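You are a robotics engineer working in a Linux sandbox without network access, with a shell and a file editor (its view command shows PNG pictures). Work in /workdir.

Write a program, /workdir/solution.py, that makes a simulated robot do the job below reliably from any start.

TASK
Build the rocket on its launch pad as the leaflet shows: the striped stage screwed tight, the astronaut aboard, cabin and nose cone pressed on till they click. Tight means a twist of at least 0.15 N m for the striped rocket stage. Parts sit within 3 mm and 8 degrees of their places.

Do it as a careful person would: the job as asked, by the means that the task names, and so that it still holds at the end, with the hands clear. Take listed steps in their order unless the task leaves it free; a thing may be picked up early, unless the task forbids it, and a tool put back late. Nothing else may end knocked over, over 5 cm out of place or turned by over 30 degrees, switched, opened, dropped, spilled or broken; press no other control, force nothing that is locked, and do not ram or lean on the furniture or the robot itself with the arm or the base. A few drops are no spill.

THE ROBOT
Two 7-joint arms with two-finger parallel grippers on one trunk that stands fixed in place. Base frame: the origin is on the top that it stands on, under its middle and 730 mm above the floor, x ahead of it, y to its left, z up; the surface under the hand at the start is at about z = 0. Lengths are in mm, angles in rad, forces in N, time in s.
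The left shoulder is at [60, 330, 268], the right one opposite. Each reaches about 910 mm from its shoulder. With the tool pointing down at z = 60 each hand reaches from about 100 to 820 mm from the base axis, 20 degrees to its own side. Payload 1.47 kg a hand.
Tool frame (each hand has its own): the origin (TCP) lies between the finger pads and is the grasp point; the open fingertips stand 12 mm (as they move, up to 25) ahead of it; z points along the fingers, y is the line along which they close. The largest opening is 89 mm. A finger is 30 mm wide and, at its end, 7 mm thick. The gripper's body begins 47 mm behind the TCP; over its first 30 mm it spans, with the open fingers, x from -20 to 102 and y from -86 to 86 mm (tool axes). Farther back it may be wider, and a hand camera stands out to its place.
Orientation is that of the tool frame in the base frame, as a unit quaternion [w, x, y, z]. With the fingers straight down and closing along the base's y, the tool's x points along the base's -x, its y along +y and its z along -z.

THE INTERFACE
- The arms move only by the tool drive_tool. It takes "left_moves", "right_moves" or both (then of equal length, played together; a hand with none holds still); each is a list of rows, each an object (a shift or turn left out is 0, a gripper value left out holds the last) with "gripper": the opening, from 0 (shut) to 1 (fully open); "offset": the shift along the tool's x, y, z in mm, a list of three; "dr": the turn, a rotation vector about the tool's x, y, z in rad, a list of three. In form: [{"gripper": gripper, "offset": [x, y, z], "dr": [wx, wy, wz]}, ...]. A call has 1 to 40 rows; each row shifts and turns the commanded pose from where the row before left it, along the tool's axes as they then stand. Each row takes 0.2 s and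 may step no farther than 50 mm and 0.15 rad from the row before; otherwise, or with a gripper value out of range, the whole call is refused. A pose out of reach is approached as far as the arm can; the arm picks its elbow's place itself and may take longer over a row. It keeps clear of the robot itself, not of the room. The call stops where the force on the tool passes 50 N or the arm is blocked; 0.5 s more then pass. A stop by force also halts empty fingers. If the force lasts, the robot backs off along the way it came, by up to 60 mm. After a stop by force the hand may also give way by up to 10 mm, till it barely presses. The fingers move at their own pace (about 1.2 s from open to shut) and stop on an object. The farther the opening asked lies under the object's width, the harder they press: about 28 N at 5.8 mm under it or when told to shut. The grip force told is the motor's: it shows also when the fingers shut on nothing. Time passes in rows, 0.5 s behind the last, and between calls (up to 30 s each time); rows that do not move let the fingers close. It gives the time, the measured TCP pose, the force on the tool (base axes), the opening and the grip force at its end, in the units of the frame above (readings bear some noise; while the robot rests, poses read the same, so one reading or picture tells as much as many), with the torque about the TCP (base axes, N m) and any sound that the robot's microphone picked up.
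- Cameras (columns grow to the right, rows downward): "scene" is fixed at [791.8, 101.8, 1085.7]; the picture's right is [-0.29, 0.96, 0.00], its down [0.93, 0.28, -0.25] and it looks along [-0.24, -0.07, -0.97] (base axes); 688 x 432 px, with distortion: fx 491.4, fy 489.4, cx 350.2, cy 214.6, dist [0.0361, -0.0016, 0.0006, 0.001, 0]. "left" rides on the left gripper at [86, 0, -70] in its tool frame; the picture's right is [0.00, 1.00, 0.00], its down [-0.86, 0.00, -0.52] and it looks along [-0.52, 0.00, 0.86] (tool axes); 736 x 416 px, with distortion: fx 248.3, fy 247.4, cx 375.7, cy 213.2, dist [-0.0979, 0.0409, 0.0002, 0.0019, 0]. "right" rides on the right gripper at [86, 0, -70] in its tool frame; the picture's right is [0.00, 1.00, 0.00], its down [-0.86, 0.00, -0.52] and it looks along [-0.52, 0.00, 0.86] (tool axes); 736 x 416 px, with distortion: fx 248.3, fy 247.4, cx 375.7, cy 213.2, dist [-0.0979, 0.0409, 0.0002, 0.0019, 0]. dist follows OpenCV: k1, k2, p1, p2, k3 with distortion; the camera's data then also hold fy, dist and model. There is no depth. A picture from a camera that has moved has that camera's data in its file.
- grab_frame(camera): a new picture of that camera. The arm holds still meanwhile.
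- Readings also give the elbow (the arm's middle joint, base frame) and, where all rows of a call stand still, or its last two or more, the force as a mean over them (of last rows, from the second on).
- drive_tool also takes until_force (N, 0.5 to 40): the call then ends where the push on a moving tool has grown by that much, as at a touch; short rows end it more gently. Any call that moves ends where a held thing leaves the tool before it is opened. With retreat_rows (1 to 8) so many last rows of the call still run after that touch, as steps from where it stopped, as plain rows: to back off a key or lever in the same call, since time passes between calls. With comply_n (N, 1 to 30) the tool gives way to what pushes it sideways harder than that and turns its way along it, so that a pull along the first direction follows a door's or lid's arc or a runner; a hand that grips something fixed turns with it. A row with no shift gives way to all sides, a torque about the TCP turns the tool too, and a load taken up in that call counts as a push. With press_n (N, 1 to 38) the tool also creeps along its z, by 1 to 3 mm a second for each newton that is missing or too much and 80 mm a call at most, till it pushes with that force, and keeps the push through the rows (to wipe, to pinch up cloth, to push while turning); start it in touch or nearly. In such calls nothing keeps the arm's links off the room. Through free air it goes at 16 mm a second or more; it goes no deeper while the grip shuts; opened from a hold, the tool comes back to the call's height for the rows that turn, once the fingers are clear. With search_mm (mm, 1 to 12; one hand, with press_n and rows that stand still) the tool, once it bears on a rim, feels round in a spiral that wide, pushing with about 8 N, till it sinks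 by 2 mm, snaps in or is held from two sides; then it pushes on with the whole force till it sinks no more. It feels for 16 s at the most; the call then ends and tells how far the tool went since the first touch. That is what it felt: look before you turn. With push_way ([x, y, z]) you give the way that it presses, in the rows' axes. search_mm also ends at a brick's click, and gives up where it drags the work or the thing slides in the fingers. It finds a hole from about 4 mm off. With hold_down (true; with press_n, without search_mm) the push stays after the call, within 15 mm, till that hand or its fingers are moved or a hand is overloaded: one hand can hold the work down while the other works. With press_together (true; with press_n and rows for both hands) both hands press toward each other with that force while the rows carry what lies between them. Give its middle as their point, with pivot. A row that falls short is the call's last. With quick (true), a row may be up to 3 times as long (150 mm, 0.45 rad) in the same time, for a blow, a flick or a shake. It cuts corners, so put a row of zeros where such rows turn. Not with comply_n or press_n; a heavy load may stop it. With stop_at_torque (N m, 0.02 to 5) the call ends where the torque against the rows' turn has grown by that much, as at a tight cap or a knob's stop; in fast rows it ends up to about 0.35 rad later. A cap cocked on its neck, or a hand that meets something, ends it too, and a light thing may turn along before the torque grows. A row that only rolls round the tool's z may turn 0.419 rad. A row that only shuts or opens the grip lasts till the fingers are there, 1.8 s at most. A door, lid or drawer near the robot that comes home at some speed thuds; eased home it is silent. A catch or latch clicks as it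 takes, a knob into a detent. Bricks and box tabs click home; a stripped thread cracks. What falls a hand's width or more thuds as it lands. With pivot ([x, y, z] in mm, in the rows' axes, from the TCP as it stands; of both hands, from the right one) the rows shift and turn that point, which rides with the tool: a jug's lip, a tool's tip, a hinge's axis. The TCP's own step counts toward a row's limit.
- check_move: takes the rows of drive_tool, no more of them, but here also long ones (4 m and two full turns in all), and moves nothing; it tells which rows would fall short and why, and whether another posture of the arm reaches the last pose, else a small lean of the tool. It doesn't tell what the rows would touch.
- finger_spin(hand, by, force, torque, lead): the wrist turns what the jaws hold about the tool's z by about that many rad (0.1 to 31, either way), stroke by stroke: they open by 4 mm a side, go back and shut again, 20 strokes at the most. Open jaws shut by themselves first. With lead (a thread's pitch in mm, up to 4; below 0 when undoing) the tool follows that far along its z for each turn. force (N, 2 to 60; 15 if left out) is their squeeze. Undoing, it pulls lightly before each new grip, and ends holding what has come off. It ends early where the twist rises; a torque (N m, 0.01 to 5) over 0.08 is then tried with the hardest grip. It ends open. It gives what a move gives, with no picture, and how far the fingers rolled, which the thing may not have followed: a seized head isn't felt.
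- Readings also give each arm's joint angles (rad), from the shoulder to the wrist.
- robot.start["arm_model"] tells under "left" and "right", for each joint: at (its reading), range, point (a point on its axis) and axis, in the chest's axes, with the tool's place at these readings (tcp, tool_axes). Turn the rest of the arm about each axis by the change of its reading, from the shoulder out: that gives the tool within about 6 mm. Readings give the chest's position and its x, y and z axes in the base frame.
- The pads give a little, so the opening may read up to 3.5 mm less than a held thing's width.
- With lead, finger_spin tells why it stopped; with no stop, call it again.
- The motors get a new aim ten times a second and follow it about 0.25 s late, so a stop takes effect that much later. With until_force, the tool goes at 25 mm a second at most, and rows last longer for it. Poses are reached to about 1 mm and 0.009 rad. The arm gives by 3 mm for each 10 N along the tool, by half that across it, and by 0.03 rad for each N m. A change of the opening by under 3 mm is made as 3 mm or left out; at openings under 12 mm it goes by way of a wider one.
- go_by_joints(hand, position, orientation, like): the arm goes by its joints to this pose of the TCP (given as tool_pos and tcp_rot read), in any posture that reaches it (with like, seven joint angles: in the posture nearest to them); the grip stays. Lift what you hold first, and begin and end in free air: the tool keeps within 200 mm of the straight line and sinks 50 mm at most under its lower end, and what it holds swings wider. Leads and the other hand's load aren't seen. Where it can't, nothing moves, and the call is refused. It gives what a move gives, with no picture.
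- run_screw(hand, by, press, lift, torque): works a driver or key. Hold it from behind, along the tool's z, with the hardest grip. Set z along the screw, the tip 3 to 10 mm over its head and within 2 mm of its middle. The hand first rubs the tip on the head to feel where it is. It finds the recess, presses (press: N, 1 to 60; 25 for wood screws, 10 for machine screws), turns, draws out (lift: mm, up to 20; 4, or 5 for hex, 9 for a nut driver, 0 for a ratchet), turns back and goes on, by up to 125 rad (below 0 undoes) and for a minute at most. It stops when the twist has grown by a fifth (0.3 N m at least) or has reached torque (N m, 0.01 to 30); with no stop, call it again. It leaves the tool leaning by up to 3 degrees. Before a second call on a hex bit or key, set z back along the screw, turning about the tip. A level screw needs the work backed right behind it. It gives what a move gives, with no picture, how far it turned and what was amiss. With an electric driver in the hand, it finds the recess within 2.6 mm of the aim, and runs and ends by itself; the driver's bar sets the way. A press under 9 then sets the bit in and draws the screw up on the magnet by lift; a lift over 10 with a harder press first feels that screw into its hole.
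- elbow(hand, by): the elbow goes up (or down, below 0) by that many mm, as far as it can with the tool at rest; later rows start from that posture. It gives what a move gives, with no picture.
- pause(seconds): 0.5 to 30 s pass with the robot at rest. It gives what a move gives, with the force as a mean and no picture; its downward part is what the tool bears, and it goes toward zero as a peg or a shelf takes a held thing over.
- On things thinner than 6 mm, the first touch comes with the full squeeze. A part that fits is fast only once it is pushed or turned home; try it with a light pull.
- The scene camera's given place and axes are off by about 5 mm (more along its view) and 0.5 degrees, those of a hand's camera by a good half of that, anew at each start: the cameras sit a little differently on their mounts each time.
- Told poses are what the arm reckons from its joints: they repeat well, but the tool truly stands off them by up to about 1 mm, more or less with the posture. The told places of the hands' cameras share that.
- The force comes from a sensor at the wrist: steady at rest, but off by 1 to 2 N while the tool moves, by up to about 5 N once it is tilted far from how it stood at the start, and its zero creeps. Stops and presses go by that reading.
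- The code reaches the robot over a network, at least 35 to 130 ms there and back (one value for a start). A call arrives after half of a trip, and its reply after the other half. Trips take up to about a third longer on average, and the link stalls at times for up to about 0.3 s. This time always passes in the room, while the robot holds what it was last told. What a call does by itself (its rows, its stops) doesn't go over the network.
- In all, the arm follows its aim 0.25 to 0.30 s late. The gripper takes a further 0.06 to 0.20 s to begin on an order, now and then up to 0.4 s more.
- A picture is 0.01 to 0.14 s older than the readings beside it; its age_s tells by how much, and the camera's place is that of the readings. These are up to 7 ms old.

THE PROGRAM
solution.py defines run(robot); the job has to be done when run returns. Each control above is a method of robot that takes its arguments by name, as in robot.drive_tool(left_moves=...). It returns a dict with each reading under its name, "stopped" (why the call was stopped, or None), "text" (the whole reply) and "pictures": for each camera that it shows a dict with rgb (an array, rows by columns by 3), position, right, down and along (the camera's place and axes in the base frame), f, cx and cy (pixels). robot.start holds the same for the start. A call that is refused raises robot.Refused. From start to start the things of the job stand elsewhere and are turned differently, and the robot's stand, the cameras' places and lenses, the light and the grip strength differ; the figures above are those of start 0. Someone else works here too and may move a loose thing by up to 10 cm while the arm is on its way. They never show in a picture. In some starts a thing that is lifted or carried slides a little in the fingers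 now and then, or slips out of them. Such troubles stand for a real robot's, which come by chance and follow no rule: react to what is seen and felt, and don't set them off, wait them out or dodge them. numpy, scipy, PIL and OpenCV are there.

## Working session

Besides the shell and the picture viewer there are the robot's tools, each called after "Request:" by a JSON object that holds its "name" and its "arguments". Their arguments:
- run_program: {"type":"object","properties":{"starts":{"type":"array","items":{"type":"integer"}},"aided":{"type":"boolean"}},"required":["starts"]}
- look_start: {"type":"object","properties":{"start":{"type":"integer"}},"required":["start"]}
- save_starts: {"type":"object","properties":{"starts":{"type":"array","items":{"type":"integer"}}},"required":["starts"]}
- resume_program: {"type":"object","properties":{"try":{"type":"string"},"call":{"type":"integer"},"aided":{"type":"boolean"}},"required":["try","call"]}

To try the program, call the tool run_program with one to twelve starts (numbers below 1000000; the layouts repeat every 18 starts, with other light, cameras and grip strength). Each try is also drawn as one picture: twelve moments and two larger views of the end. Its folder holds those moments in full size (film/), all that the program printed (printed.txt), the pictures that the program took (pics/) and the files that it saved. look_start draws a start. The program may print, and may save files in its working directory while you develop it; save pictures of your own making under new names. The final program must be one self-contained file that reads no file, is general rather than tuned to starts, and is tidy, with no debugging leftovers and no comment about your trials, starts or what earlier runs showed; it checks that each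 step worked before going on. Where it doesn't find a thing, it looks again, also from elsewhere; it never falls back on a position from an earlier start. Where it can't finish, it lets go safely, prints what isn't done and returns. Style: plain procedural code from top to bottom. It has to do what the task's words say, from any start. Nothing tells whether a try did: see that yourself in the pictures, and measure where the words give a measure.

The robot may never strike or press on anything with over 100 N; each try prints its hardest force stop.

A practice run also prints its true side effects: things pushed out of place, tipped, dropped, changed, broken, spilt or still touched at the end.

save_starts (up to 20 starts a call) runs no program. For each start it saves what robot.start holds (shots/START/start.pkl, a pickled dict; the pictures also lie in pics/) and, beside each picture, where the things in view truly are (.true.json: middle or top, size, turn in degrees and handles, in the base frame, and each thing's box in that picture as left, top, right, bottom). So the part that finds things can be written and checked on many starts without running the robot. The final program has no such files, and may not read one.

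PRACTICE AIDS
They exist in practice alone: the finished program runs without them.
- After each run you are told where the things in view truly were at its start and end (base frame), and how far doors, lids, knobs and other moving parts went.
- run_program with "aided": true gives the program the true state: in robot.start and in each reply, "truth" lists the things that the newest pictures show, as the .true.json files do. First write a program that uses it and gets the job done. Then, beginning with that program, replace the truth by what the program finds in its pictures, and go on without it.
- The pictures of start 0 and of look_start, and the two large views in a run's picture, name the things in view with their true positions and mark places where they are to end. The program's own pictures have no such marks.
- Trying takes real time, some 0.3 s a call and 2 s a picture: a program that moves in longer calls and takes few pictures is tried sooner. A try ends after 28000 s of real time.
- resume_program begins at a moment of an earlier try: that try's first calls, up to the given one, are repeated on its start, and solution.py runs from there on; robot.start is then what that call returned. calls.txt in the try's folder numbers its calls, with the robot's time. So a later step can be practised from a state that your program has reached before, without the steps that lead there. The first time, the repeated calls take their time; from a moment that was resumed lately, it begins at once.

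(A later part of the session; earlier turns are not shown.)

```bash
cd /workdir; cat src/h_locate.py
```

```text
# ------------------------------------------------------------------------------------ locating

LOOK_ALIKES = (("nozzle",), ("stage", "tail"), ("cabin", "ring"), ("nose",), ("astronaut",))

# Rounds of places that each hand looks at, on its own side of the table: x, y and the camera's heading.
LOOKOUTS = (((540, 20, 2.6), (330, 230, -1.57), (520, 340, 3.14)),
            ((680, 160, 3.14), (470, 520, -2.4), (200, 150, -0.6), (470, 200, 1.9)))
WIDE = ((0.9, 330, 0.2), (-1.3, 330, 0.2))
ALL_ROUND = ((-1.7, 260, 0.1), (-0.9, 200, 0.35), (0, 215, -0.15), (0.9, 260, 0.4), (1.7, 215, 0.0))


def overview(lookouts):
    """Views of the whole table."""
    views = []
    for hand, side in zip(HANDS, (1, -1)):
        park(other_hand(hand))
        for x, y, yaw in lookouts:
            if visit(hand, [looking_at((x, side * y, 0), distance, side * yaw, 0.33) for distance in (450, 480)]) is not None:
                views.append(snap(hand))
    park("right")
    return views + [snap("scene")]


def find(names, views, middle, within, least=0.1):
    """Notes the places of the named things that the views show clearly enough. Gives their names."""
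    found = {name: pose for name, (share, pose) in search(names, views, middle, within).items() if share > least}
    for name, pose in found.items():
        note(name, pose)
    return list(found)


def survey():
    """Finds the boards, the pad, the leaflet and the parts, and how the cameras sit on their mounts."""
    for hand in HANDS:
        drive(hand, shift(z=max(0, 350 - STATE["aim"][hand][2, 3])) @ STATE["aim"][hand])
    note("stand", np.eye(4))
    views = []
    for lookouts, least in zip(LOOKOUTS, (0.27, 0.2)):
        views += overview(lookouts)
        sight_fingers(views)
        flat = [name for name in FLAT if find_furniture(name, views, least=least)]
        calibrate(flat, views, (8, 5, 3, 2, 1.5))
        if find_furniture("leaflet", views, least=least) and len(flat) == len(FLAT):
            break
    if "pad" not in flat:
        raise Trouble("the launch pad is not to be seen")
    for board in flat[:-1]:
        hand = nearest_hands(middle_of(board))[0]
        views += look_round(hand, middle_of(board), [(0, 380, 0.25)])
        park(hand)
    calibrate(flat, views, (3, 2, 1.5))
    gauge_table(views)
    if "fin board" in flat:
        for k, name in enumerate(FINS):
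            note(name, pose_of("fin board") @ shift(-84.6, 50 * k - 65, 13))
    for names in LOOK_ALIKES:
        find(names, views, TABLE_MIDDLE, 680)
    study_pad()


def study_pad():
    """Measures the pad, and with it the cameras, from close by and all round."""
    for _ in range(3):
        middle, views = middle_of("pad"), []
        for hand in HANDS:
            park(other_hand(hand))
            views += look_round(hand, middle - 12 * Z, ALL_ROUND)
        found = views and find_furniture("pad", views, middle, 140)
        print('   pad shares', np.round([edge_share(SHAPES["pad"], pose_of("pad"), [view], solids(["pad"])) for view in views], 2))  # DEV
        if found and min(edge_share(SHAPES["pad"], pose_of("pad"), [view], solids(["pad"])) for view in views) > 0.15:
            calibrate(["pad"], views, (5, 3, 2, 2, 1.5, 1.5))
            return
        find_furniture("pad", overview(LOOKOUTS[0]))
    raise Trouble("the launch pad could not be measured")


def refit(name, views, reaches, slack):
    """Moves a thing onto its edges in the views, without spinning a round one. Gives the share of it that they bear out."""
    thing, others = STATE["things"][name], solids([name], middle_of(name), 150)
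    before, pose = thing["pose"], fit(thing["shape"], thing["pose"], views, reaches, slack, others=others)
    if not LOOKS[thing["kind"]][1]:
        pose[:3, :3] = swing(before[:3, 2], pose[:3, 2]) @ before[:3, :3]
    note(name, pose)
    return judge(thing["shape"], thing["pose"], views, others)[1]


def measure(name, views):
    """Fits a loose part closely; one that stands or, as a fin, lies nearly level does so quite. Gives the share borne out."""
    share = refit(name, views, (3, 2, 1.5), (20, 20, 20, 0.5, 0.5, 0.5))
    pose = pose_of(name)
    axis, limit = (pose[:3, 1] * np.sign(pose[2, 1] + 1e-9), 0.15) if name in FINS else (pose[:3, 2], 0.05)
    if angle_between(axis, Z) < limit:
        note(name, moved(pose, np.r_[0, 0, 0, turn_vector(swing(axis, Z))], middle_of(name)))
        share = refit(name, views, (2, 1.5), (5, 5, 5, 0.001, 0.001, 0.3))
    return share


def look_about(name, place):
    """Looks for a part round the place where it was, and first for its neighbours, which it may have knocked."""
    hand = nearest_hands(place)[0]
    park(other_hand(hand))
    views = look_round(hand, place, WIDE) + [snap("scene")]
    for other in itertools.chain(*LOOK_ALIKES):
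        if other in STATE["things"] and other not in (name, *STATE["rocket"]) and np.linalg.norm(middle_of(other) - place) < 240:
            find([other], views, middle_of(other), 100, 0.35)
    find([name], views, place, 260)


def look_on_rocket(name):
    """Looks whether a part that fell has come down on its guide."""
    kind, hand, seats = kind_of(name), nearest_hands(middle_of("pad"))[0], seats_of(name)[:4 if name in FINS else 1]
    park(other_hand(hand))
    views = look_closely(hand, pose_of("pad")[:3, 3] + (seats[0][2, 3] + 20) * Z)
    if views and track_rocket(views):
        poses = [shift(z=height) @ seat for seat in seats_of(name)[:len(seats)] for height in range(0, SEATS[kind][2], 8)]
        _, share, pose = settle(kind, poses, views, solids())
        print('   on rocket', share, pose[:3, 3])  # DEV
        if share > 0.25:
            note(name, pose)


def locate(name, attempt):
    """Finds a loose part, looking ever wider till close views bear it out. Gives the hand that looked and its views."""
    group = next((group for group in LOOK_ALIKES if name in group), (name,))
    kin = [other for other in group if other not in STATE["rocket"]]
    for hand in HANDS:
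        set_gap(hand, FULL_GAP)
    last = middle_of(name) * [1, 1, 0] if name in STATE["things"] else None
    if last is not None and STATE["things"][name].pop("fallen", False):
        del STATE["things"][name]
        if np.linalg.norm(last - pose_of("pad")[:3, 3]) < 70 and SEATS[kind_of(name)][0] in ("pad", *STATE["rocket"]):
            look_on_rocket(name)
    for lookouts in (None, WIDE, *LOOKOUTS):
        if lookouts is WIDE and last is not None:
            look_about(name, last)
        elif lookouts in LOOKOUTS:
            find(kin, overview(lookouts), TABLE_MIDDLE, 680)
        for _ in range(2):
            if name not in STATE["things"]:
                break
            middle = middle_of(name)
            for hand in nearest_hands(middle)[::-1 if attempt % 3 == 2 else 1]:
                park(other_hand(hand))
                views = look_closely(hand, middle)
                if len(views) == 2:
                    break
            found = search(kin, views, middle, 130) if views else {}
            for other, (share, pose) in found.items():
                if share > (0.2 if other == name else 0.45):
                    note(other, pose)
            if found.get(name, (0,))[0] <= 0.2:
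                STATE["not there"].append((name, middle))
                del STATE["things"][name]
            elif np.linalg.norm(middle_of(name) - middle) < 30:
                measure(name, views)
                return hand, views
    raise Trouble(f"the {name} is not to be found")


def move_rocket(pose):
    change = pose @ inverse(pose_of("pad"))
    for name in ["pad", *STATE["rocket"]]:
        note(name, change @ pose_of(name))


def track_rocket(views, within=15, but=None):
    """Follows the pad with all that is on it, but for one part, within a distance of where it was.
    Tells whether the views bear it out."""
    shape, names = SHAPES["pad"], ["pad", *(name for name in STATE["rocket"] if name != but)]
    rest = dict(others=solids(names, middle_of("pad"), 150),
                riders=[(STATE["things"][name]["shape"], inverse(pose_of("pad")) @ pose_of(name)) for name in names[1:]])
    steps = np.arange(-within, within + 0.1, 1.5 if within < 50 else 3)
    shifts = np.array([shift(x, y) for x, y in itertools.product(steps, steps)])
    spins = np.array([spin(angle) for angle in np.arange(-1, 1, 0.02) * (np.pi if within > 50 else 0.3)])
    pose, results = pose_of("pad"), []
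    for changes, credit in ((None, 0.02), (shifts, 0.012), (spins, 0)):
        if changes is not None:
            pose = scan(shape, pose if changes is spins else pose_of("pad"), views, changes, **rest)
        pose = fit(shape, pose, views, (3, 2, 1.5), (3, 3, 0.3, 0.001, 0.001, 0.01), **rest)
        results.append((edge_share(shape, pose, views, **rest) + credit, pose))
    share, pose = max(results, key=lambda result: result[0])
    print('   track', np.array([r[0] for r in results]), (pose - pose_of("pad"))[:3, 3], 'yaw', round(np.degrees(heading((inverse(pose_of("pad")) @ pose)[:3, 0])), 1))  # DEV
    if share > 0.28:
        move_rocket(pose)
    return share > 0.28


def find_rocket():
    """Looks for a pad that is no longer where it was, with a free hand."""
    hand = next(hand for hand in nearest_hands(middle_of("pad")) if not STATE["held"][hand])
    park(other_hand(hand))
    for stations in (WIDE, ALL_ROUND):
        if track_rocket(look_round(hand, middle_of("pad"), stations), 150):
            track_rocket(look_round(hand, middle_of("pad"), ((1.1, 280, 0.1), (-1.1, 280, 0.1))))
            park(hand)
            return
    raise Trouble("the launch pad is not to be seen")
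```

```bash
cd /workdir; cat tmp/t87.py; cat tmp/t88.py; cat tmp/both.sh; cat tmp/base87.txt | cut -c1-260; cat tmp/dev.py
```

```text
exec(open('/workdir/tmp/dev.py').read())
import os
def prepared(run):
    sh,T=load_sv(run);first=sh[:7];extra=[v for v in sh if v['tag']=='survey:'][:2];views=first+extra;f=f'/workdir/tmp/svs/{run}.pkl'
    if os.path.exists(f):
        P,STATE['mount error']=pickle.load(open(f,'rb'))
        for n,p in P.items(): note(n,p)
    else:
        note('stand',np.eye(4));sight_fingers(first);flat=[n for n in FLAT if find_furniture(n,first)];calibrate(flat,first,(8,5,3,2,1.5));find_furniture('leaflet',first);calibrate(flat,views,(3,2,1.5))
        for k, name in enumerate(FINS): note(name, pose_of("fin board") @ shift(-84.6, 50 * k - 65, 13))
        pickle.dump(({n:t['pose'] for n,t in STATE['things'].items()},STATE['mount error']),open(f,'wb'))
    gauge_table(views)
    return views,T,sh
if __name__=='__main__':
  for run in sys.argv[1:]:
    views,T,sh=prepared(run);line=[];t0=time.time();del sh
    for names in LOOK_ALIKES:
        found=search(names,views,TABLE_MIDDLE,680)
        for name in names:
            if name not in found: line.append(f'{name}: NONE!!');continue
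            q,p=found[name];t=T.get(name)
            if q>.1: note(name,p)
            if t is None: line.append(f'{name[:4]} {q:.2f} ?');continue
            d=np.linalg.norm((carry(p,SHAPES[name]['middle'])-t['centre'])[:2]);tilt=np.degrees(np.arccos(np.clip(p[2,2],-1,1)))-t['tilt']
            line.append(f"{name[:4]} {q:.2f} {d:.0f}/{tilt:.0f}"+('!!' if d>12 else '?' if abs(tilt)>20 else ''))
    print(run,' | '.join(line),f'{time.time()-t0:.0f}s',flush=True)
src=open('/workdir/tmp/t87.py').read();exec(src[:src.index("if __name__")])
ims=[]
for a in sys.argv[1:]:
    run,name=a.split(':');views,T,sh=prepared(run);del sh;c=np.array(T[name]['centre']);shape=SHAPES[name]
    masks=[unexplained(v,[name]) for v in views]
    maps = [{paint: (2 * paint_fit(colours_of(view), paint) - 1) * mask for paint in set(shape["paints"])} for view, mask in zip(views, masks)]
    print(a,c)
    for pl in likely_places(name,views,maps,TABLE_MIDDLE,680): print('   ',pl,round(rough_poses(name,pl,views,maps)[0][0],1))
    best=sorted(range(len(views)),key=lambda i:-view_weight(views[i],c)*in_picture(views[i],project(views[i],c)))[:2]
    for i in best:
        v=views[i];ims.append(cv2.resize(v['raw'][...,::-1],(368,208)))
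        ims.append(cv2.resize(np.dstack([np.clip(128+127*maps[i][LOOKS[name][2]],0,255).astype(np.uint8)]*3),(368,208)))
        cv2.circle(ims[-1],tuple((project(v,c)/2).astype(int)),12,(0,0,255))
sheet(ims,4)
cd /workdir; export OMP_NUM_THREADS=1; R=$(ls tmp/sv | sed 's/.pkl//' | grep -E "${2:-.}"); python3 $1 $(echo "$R" | awk 'NR%2') > tmp/o1.txt 2>&1 & python3 $1 $(echo "$R" | awk 'NR%2==0') > tmp/o2.txt 2>&1; wait; sort -s -k1,1 tmp/o1.txt tmp/o2.txt
018_start19 nozz 0.69 1/0 | stag 0.53 1/0 | tail 0.51 1/0 | cabi 0.46 2/2 | ring 0.67 1/1 | nose 0.53 1/-2 | astr 0.42 1/1 25s
018_start21 nozz 0.66 1/1 | stag 0.62 0/0 | tail 0.56 1/0 | cabi 0.48 2/-0 | ring 0.68 0/1 | nose 0.62 1/-1 | astr 0.42 1/1 38s
020_start22 nozz 0.61 0/4 | stag 0.46 0/1 | tail 0.56 0/0 | cabi 0.33 2/6 | ring 0.65 1/1 | nose 0.49 1/-1 | astr 0.38 0/1 37s
020_start23 nozz 0.67 1/0 | stag 0.52 2/-4 | tail 0.54 0/0 | cabi 0.32 1/1 | ring 0.68 1/1 | nose 0.58 1/-1 | astr 0.44 0/0 31s
022_start24 nozz 0.62 1/-0 | stag 0.51 4/7 | tail 0.43 2/1 | cabi 0.45 1/1 | ring 0.69 1/2 | nose 0.67 1/-1 | astr 0.45 1/0 43s
022_start25 nozz 0.55 1/-1 | stag 0.47 1/1 | tail 0.47 1/1 | cabi 0.41 2/1 | ring 0.58 1/1 | nose 0.47 2/1 | astr 0.34 2/6 36s
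023_start42 nozz 0.62 1/3 | stag 0.60 1/2 | tail 0.44 2/3 | cabi 0.45 1/1 | ring 0.66 0/1 | nose 0.63 1/-2 | astr 0.45 1/0 57s
023_start44 nozz 0.66 1/1 | stag 0.58 0/0 | tail 0.50 1/1 | cabi 0.43 1/6 | ring 0.68 1/1 | nose 0.49 0/-2 | astr 0.37 1/1 34s
023_start45 nozz 0.65 0/1 | stag 0.54 2/6 | tail 0.40 1/2 | cabi 0.42 0/2 | ring 0.64 0/5 | nose 0.58 1/-1 | astr 0.38 1/1 57s
023_start47 nozz 0.51 4/144? | stag 0.52 1/1 | tail 0.51 1/0 | cabi 0.45 0/7 | ring 0.67 1/1 | nose 0.64 2/-2 | astr 0.40 1/1 33s
024_start26 nozz 0.60 0/0 | stag 0.59 0/0 | tail 0.51 1/0 | cabi 0.47 1/6 | ring 0.55 1/1 | nose 0.55 1/-2 | astr 0.44 1/1 34s
024_start27 nozz 0.69 1/1 | stag 0.58 3/2 | tail 0.38 1/0 | cabi 0.30 2/7 | ring 0.64 1/2 | nose 0.41 0/-1 | astr 0.20 2/3 60s
024_start28 nozz 0.63 0/1 | stag 0.58 1/-0 | tail 0.54 1/1 | cabi 0.41 1/1 | ring 0.66 1/1 | nose 0.65 1/-0 | astr 0.39 0/0 36s
024_start29 nozz 0.56 1/2 | stag 0.50 2/1 | tail 0.47 1/1 | cabi 0.45 3/3 | ring 0.62 2/2 | nose 0.61 2/-2 | astr 0.37 4/1 37s
025_start30 nozz 0.59 1/2 | stag 0.46 2/0 | tail 0.34 4/3 | cabi 0.39 2/3 | ring 0.64 1/1 | nose 0.69 1/-5 | astr 0.36 1/1 39s
025_start31 nozz 0.51 3/151? | stag 0.56 3/-12 | tail 0.52 3/-0 | cabi 0.39 1/1 | ring 0.67 2/0 | nose 0.45 1/-2 | astr 0.41 0/1 34s
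025_start32 nozz 0.57 0/-1 | stag 0.62 1/0 | tail 0.46 1/1 | cabi 0.41 1/1 | ring 0.64 0/1 | nose 0.69 2/-6 | astr 0.39 1/0 31s
025_start33 nozz 0.65 1/2 | stag 0.59 0/-0 | tail 0.52 1/0 | cabi 0.12 11/33? | ring 0.59 1/1 | nose 0.63 1/0 | astr 0.47 1/0 27s
025_start34 nozz 0.62 2/169? | stag 0.56 0/1 | tail 0.47 1/1 | cabi 0.39 0/1 | ring 0.69 1/1 | nose 0.52 1/-1 | astr 0.39 0/1 35s
025_start35 nozz 0.68 0/0 | stag 0.58 1/0 | tail 0.51 0/0 | cabi 0.13 12/32? | ring 0.69 0/1 | nose 0.57 1/-0 | astr 0.46 1/2 22s
025_start37 nozz 0.64 0/0 | stag 0.50 1/1 | tail 0.46 0/0 | cabi 0.39 2/5 | ring 0.62 1/1 | nose 0.53 1/-2 | astr 0.38 0/1 26s
025_start65 nozz 0.47 3/-5 | stag 0.52 0/0 | tail 0.51 0/0 | cabi 0.41 1/5 | ring 0.70 1/1 | nose 0.61 1/-1 | astr 0.38 2/1 42s
029_start39 nozz 0.50 2/3 | stag 0.59 2/3 | tail 0.46 1/2 | cabi 0.47 2/-2 | ring 0.70 2/0 | nose 0.59 1/-1 | astr 0.41 1/0 24s
032_start36 nozz 0.66 0/0 | stag 0.60 0/0 | tail 0.50 0/1 | cabi 0.46 1/1 | ring 0.65 0/2 | nose 0.57 1/-1 | astr 0.42 1/1 18s
032_start38 nozz 0.60 1/0 | stag 0.57 1/1 | tail 0.44 1/1 | cabi 0.43 6/1 | ring 0.66 1/1 | nose 0.44 4/-1 | astr 0.24 1/1 35s
032_start40 nozz 0.65 0/-0 | stag 0.49 2/2 | tail 0.59 1/0 | cabi 0.44 1/0 | ring 0.70 1/0 | nose 0.55 0/-1 | astr 0.41 0/1 41s
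032_start41 nozz 0.64 1/1 | stag 0.41 8/5 | tail 0.52 1/0 | cabi 0.39 1/2 | ring 0.65 1/1 | nose 0.58 1/-1 | astr 0.40 1/0 33s
032_start43 nozz 0.47 5/113? | stag 0.49 1/1 | tail 0.47 1/0 | cabi 0.42 0/3 | ring 0.69 2/0 | nose 0.53 2/-4 | astr 0.40 1/1 48s
032_start46 nozz 0.60 1/1 | stag 0.64 2/0 | tail 0.54 1/1 | cabi 0.38 2/3 | ring 0.62 1/1 | nose 0.59 1/-0 | astr 0.38 2/0 47s
038_start209 nozz 0.49 4/121? | stag 0.54 1/0 | tail 0.52 1/0 | cabi 0.37 2/6 | ring 0.65 0/1 | nose 0.57 2/-1 | astr 0.32 370/144!! 34s
038_start210 nozz 0.62 1/3 | stag 0.48 0/0 | tail 0.38 1/-1 | cabi 0.30 1/5 | ring 0.63 1/2 | nose 0.69 1/-4 | astr 0.37 1/1 56s
038_start247 nozz 0.69 0/0 | stag 0.58 2/-11 | tail 0.59 0/0 | cabi 0.49 1/1 | ring 0.68 1/1 | nose 0.62 0/-1 | astr 0.45 0/1 39s
038_start274 nozz 0.60 1/3 | stag 0.39 1/1 | tail 0.47 0/0 | cabi 0.42 0/0 | ring 0.69 1/1 | nose 0.60 1/-1 | astr 0.39 1/1 32s
039_start103 nozz 0.54 4/151? | stag 0.42 3/-11 | tail 0.51 1/0 | cabi 0.45 1/4 | ring 0.68 1/2 | nose 0.50 1/-1 | astr 0.29 582/80!! 27s
039_start229 nozz 0.52 5/151? | stag 0.53 3/-13 | tail 0.52 1/-1 | cabi 0.44 1/1 | ring 0.64 0/1 | nose 0.56 0/-1 | astr 0.45 1/0 41s
039_start232 nozz 0.67 0/1 | stag 0.52 1/3 | tail 0.40 1/0 | cabi 0.27 2/2 | ring 0.68 1/2 | nose 0.34 4/-0 | astr 0.42 1/1 62s
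039_start250 nozz 0.49 3/150? | stag 0.54 1/1 | tail 0.11 844/80!! | cabi 0.37 0/5 | ring 0.62 2/1 | nose 0.49 1/-2 | astr 0.37 0/1 58s
039_start266 nozz 0.53 1/-0 | stag 0.66 1/0 | tail 0.30 2/1 | cabi 0.34 2/2 | ring 0.64 1/1 | nose 0.37 1/-5 | astr 0.32 3/2 60s
039_start271 nozz 0.66 1/0 | stag 0.48 1/1 | tail 0.42 0/0 | cabi 0.41 0/6 | ring 0.55 0/2 | nose 0.57 0/-1 | astr 0.40 1/0 49s
import pickle,time,sys
import glob
for f in sorted(glob.glob('/workdir/src/[a-m]_*.py')): exec(compile(open(f).read(),f,'exec'))
np.set_printoptions(precision=2,suppress=True,linewidth=170)
def load(run):
    sh=pickle.load(open(f'/workdir/runs/{run}/shots.pkl','rb'))
    out=[]
    for s in sh:
        v=make_view(s,s['hand'],s['gap'].get(s['hand']));v['tag']=s['tag'];v['truth']=s.get('truth');v['raw']=s['rgb'];v['gap']=s['gap'].get(s['hand']);out.append(v)
    return out
def truth(v,name):
    return [t for t in v['truth'] if name in t['name']]
def draw(v,things,size=330,half=None,others=(),at=None,label=''):
    shape,pose=things[0]
    c=project(v,carry(pose,shape['middle']) if at is None else np.array(at,float))
    if half is None: half=np.abs(project(v,carry(pose,shape['corners']))-c).max()*1.25
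    k=size/(2*half)
    M=np.array([[k,0,size/2-k*c[0]],[0,k,size/2-k*c[1]]])
    im=cv2.warpAffine(np.ascontiguousarray(v['raw'][...,::-1]),M,(size,size),flags=cv2.INTER_CUBIC)
    for shape,pose in things:
        P,T=seen_outline(v,shape,pose,others)
        if len(P)==0: continue
        g,d,cl=match_edges(v,P,T,2)
        for p,dd,cc in zip(project(v,P)@M[:,:2].T+M[:,2],d,cl):
            cv2.circle(im,(int(p[0]*16),int(p[1]*16)),14,(0,255,0) if abs(dd)<.8 and cc>.3 else (255,0,255),-1,cv2.LINE_AA,4)
    cv2.putText(im,label,(2,12),0,.42,(0,255,255),1)
    return im
def sheet(ims,cols=4,out='/workdir/tmp/a.png'):
    ims=list(ims)
    while len(ims)%cols: ims.append(np.zeros_like(ims[0]))
    cv2.imwrite(out,np.vstack([np.hstack(ims[i:i+cols]) for i in range(0,len(ims),cols)]))
def dimfit(build,par,groups,fixed=(),cams=False,reaches=(5,4,3,2,2,1.5,1.5),slack=(20,20,20,.5,.5,.5),others=(),psl=2.,vsl=.3):
    """groups: list of [pose, views]; par dict"""
    names=[k for k in par if k not in fixed];p0=dict(par)
    for reach in reaches:
        shape=build(**par);pert=[build(**dict(par,**{k:par[k]+.03})) for k in names]
        nv=sum(len(g[1]) for g in groups)
        n=len(names)+6*len(groups)+12+3*nv;Js=[];rs=[];iv=0;rr=[]
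        for gi,(pose,views) in enumerate(groups):
            mid=carry(pose,shape['middle'])
            for v in views:
                P,T=seen_outline(v,shape,pose,others);iv+=1
                if len(P)<5: continue
                g,d,cl=match_edges(v,P,T,reach);w=cl/(1+(d/(.4*reach))**2)/.6;rr.append(d[cl>.3])
                J=np.zeros((len(P),n));eye=carry(inverse(pose),camera_pose(v)[:3,3]);L=carry(inverse(pose),P)
                for k,sp in enumerate(pert):
                    Q,TQ=outline(sp,eye);D=((L[:,None]-Q[None])**2).sum(-1);j=D.argmin(1)
                    dd=Q[j]-L;dd-=TQ[j]*(dd*TQ[j]).sum(1,keepdims=True);dd[np.linalg.norm(dd,axis=1)>.1]=0
                    J[:,k]=((dd@pose[:3,:3].T)*g).sum(1)/.03
                o=len(names)+6*gi;J[:,o:o+6]=np.c_[g,np.cross(P-mid,g)]
                Cp=camera_pose(v);o=len(names)+6*len(groups)+6*(v['camera']=='right')
                J[:,o:o+6]=-np.c_[g@Cp[:3,:3],np.cross(P-Cp[:3,3],g)@Cp[:3,:3]]
                o=n-3*nv+3*(iv-1);J[:,o:o+3]=g
                Js.append(J*w[:,None]);rs.append(d*w)
        sl=np.r_[[psl]*len(names),list(slack)*len(groups),([5,5,5,.01,.01,.01] if cams else [1e-6]*6)*2,[vsl]*(3*nv)]
        Js.append(np.diag(1/sl));rs.append(np.zeros(n))
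        x=np.linalg.lstsq(np.vstack(Js),np.concatenate(rs),rcond=None)[0]
        for k,nm in enumerate(names): par[nm]+=x[k]
        for gi,g in enumerate(groups):
            o=len(names)+6*gi;g[0]=moved(g[0],x[o:o+6],carry(g[0],shape['middle']))
        for i,h in enumerate(HANDS):
            o=len(names)+6*len(groups)+6*i;STATE['mount error'][h]=STATE['mount error'][h]@frame(x[o:o+3],turn(x[o+3:o+6]))
    print({k:round(float(v),2) for k,v in par.items()},'mad px',round(float(np.median(np.abs(np.concatenate(rr)))),3),'view shifts rms',x[n-3*nv:].reshape(-1,3).std(0))
    for pose,_ in groups: print('  pose',pose[:3,3],'axis',pose[:3,2].round(3),'yaw',round(np.degrees(heading(pose[:3,0])),1))
    if cams:
        for h in HANDS: print(h,STATE['mount error'][h][:3,3],turn_vector(STATE['mount error'][h][:3,:3])*1000)
    return build(**par)
def plane(v,o,u,w,ur,vr,ppm=5,st=10):
    a=np.arange(ur[0],ur[1],1/ppm);b=np.arange(vr[1],vr[0],-1/ppm)
    m=project(v,np.array(o,float)+a[None,:,None]*np.array(u)+b[:,None,None]*np.array(w)).astype(np.float32)
    im=cv2.remap(np.ascontiguousarray(v['raw'][...,::-1]),m[...,0],m[...,1],cv2.INTER_CUBIC)
    for a in range(int(np.ceil(ur[0]/st))*st,ur[1],st):
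        x=int((a-ur[0])*ppm);cv2.putText(im,str(a),(x+1,10),0,.35,(0,255,255),1);im[::8,x]=(0,255,255)
    for b in range(int(np.ceil(vr[0]/st))*st,vr[1],st):
        y=min(int((vr[1]-b)*ppm),len(im)-1);cv2.putText(im,str(b),(1,y-1),0,.35,(0,255,255),1);im[y,::8]=(0,255,255)
    return im
def sideview(v,o,ax=Z,z0=-10):
    d=np.array(o)-camera_pose(v)[:3,3];u=unit(np.cross(d,ax))
    return plane(v,o,u,ax,(-38,38),(z0,z0+76))
def topview(v,o,yaw=0):
    return plane(v,o,level(np.radians(yaw)),level(np.radians(yaw+90)),(-38,38),(-38,38))

def load(run):
    sh=pickle.load(open(glob.glob(f'/workdir/runs/{run}*/shots.pkl')[0],'rb'))
    out=[]
    for s in sh:
        if 'arms' in s:
            STATE.update(arms=s['arms'],chest=s['chest'],now={**{h+'_joint angles':s['joints'][h] for h in HANDS},**{h+'_finger_gap':s['gap'][h] for h in HANDS},**{h+'_tool_pos':s['aim'][h][:3,3] for h in HANDS}})
        v=make_view(s,s['hand']);v.update(tag=s['tag'],truth=s.get('truth'),raw=s['rgb'],gap=s['gap'].get(s['hand']),s=s);out.append(v)
    if 'cal' in sh[-1]: STATE['mount error']=sh[-1]['cal']
    return out
def ls(sh):
    print(' '.join(f"{i}:{v['camera'][0]}:{v['tag']}@{v['s']['time']:.0f}" for i,v in enumerate(sh)))
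def crop(v,at,half=70,size=420,label=''):
    c=project(v,np.array(at,float));k=size/(2*half)
    im=cv2.warpAffine(np.ascontiguousarray(v['raw'][...,::-1]),np.array([[k,0,size/2-k*c[0]],[0,k,size/2-k*c[1]]]),(size,size),flags=cv2.INTER_CUBIC)
    cv2.putText(im,label,(2,12),0,.42,(0,255,255),1);return im
def rel(sh,i,j,h):
    v=dict(sh[j]);T=v['tool'] if v['camera']==h else v['s']['aim'][h]
    D=sh[i]['tool']@inverse(T);v['told']=D@v['told'];v['blockers']=[(a,D@b,c) for a,b,c in v['blockers']];return v

def restore(v):
    """STATE as it was when the picture was taken"""
    s=v['s'];STATE['things'].clear()
    for n,p in s['things'].items(): note(n,p.copy())
    for n,p in s.get('inhand',{}).items():
        if n in STATE['things']: STATE['things'][n]['in hand']=p.copy()
    STATE['rocket']=list(s.get('rocket',[]));STATE['held']=dict(s['held']);STATE['mount error']=dict(s['cal']);STATE['table']=dict(s.get('table',{}))
WORDS=dict(pad='launch pad', nozzle='nozzle', tail='tail', ring='locking', fin='rocket fin', astronaut='astro', stage='stage', cabin='cabin', nose='nose', leaflet='leaflet')
def tru(v,name,m=None):
    T=[t for t in v['truth'] or [] if WORDS.get(kind_of(name),name) in t['name']]
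    if m is None: m=middle_of(name)
    return min(T,key=lambda t:np.linalg.norm(m-t['centre'])) if T else None
def pose_state(v):
    restore(v);s=v['s'];STATE['aim']=dict(s['aim']);STATE.update(arms=s['arms'],chest=s['chest'])
    STATE['now']={**{k+'_joint angles':s['joints'][k] for k in HANDS},**{k+'_finger_gap':s['gap'][k] for k in HANDS},**{k+'_tool_pos':s['aim'][k][:3,3] for k in HANDS}}
def load_sv(run,n=None):
    keep,T=pickle.load(open(glob.glob(f'/workdir/tmp/sv/{run}*.pkl')[0],'rb'));out=[]
    for s in keep[:n]:
        STATE.update(arms=s['arms'],chest=s['chest'],now={**{h+'_joint angles':s['joints'][h] for h in HANDS},**{h+'_finger_gap':s['gap'][h] for h in HANDS},**{h+'_tool_pos':s['aim'][h][:3,3] for h in HANDS}})
        v=make_view(s,s['hand']);v.update(tag=s['tag'],truth=s.get('truth'),raw=s['rgb'],s=s);out.append(v)
    STATE['things'].clear();STATE['mount error']={c:np.eye(4) for c in STATE['mount error']};STATE['not there']=[]
    return out,{k:[t for n,t in T.items() if WORDS.get(k,k) in n][0] for k in SHAPES if any(WORDS.get(k,k) in n for n in T)}
```

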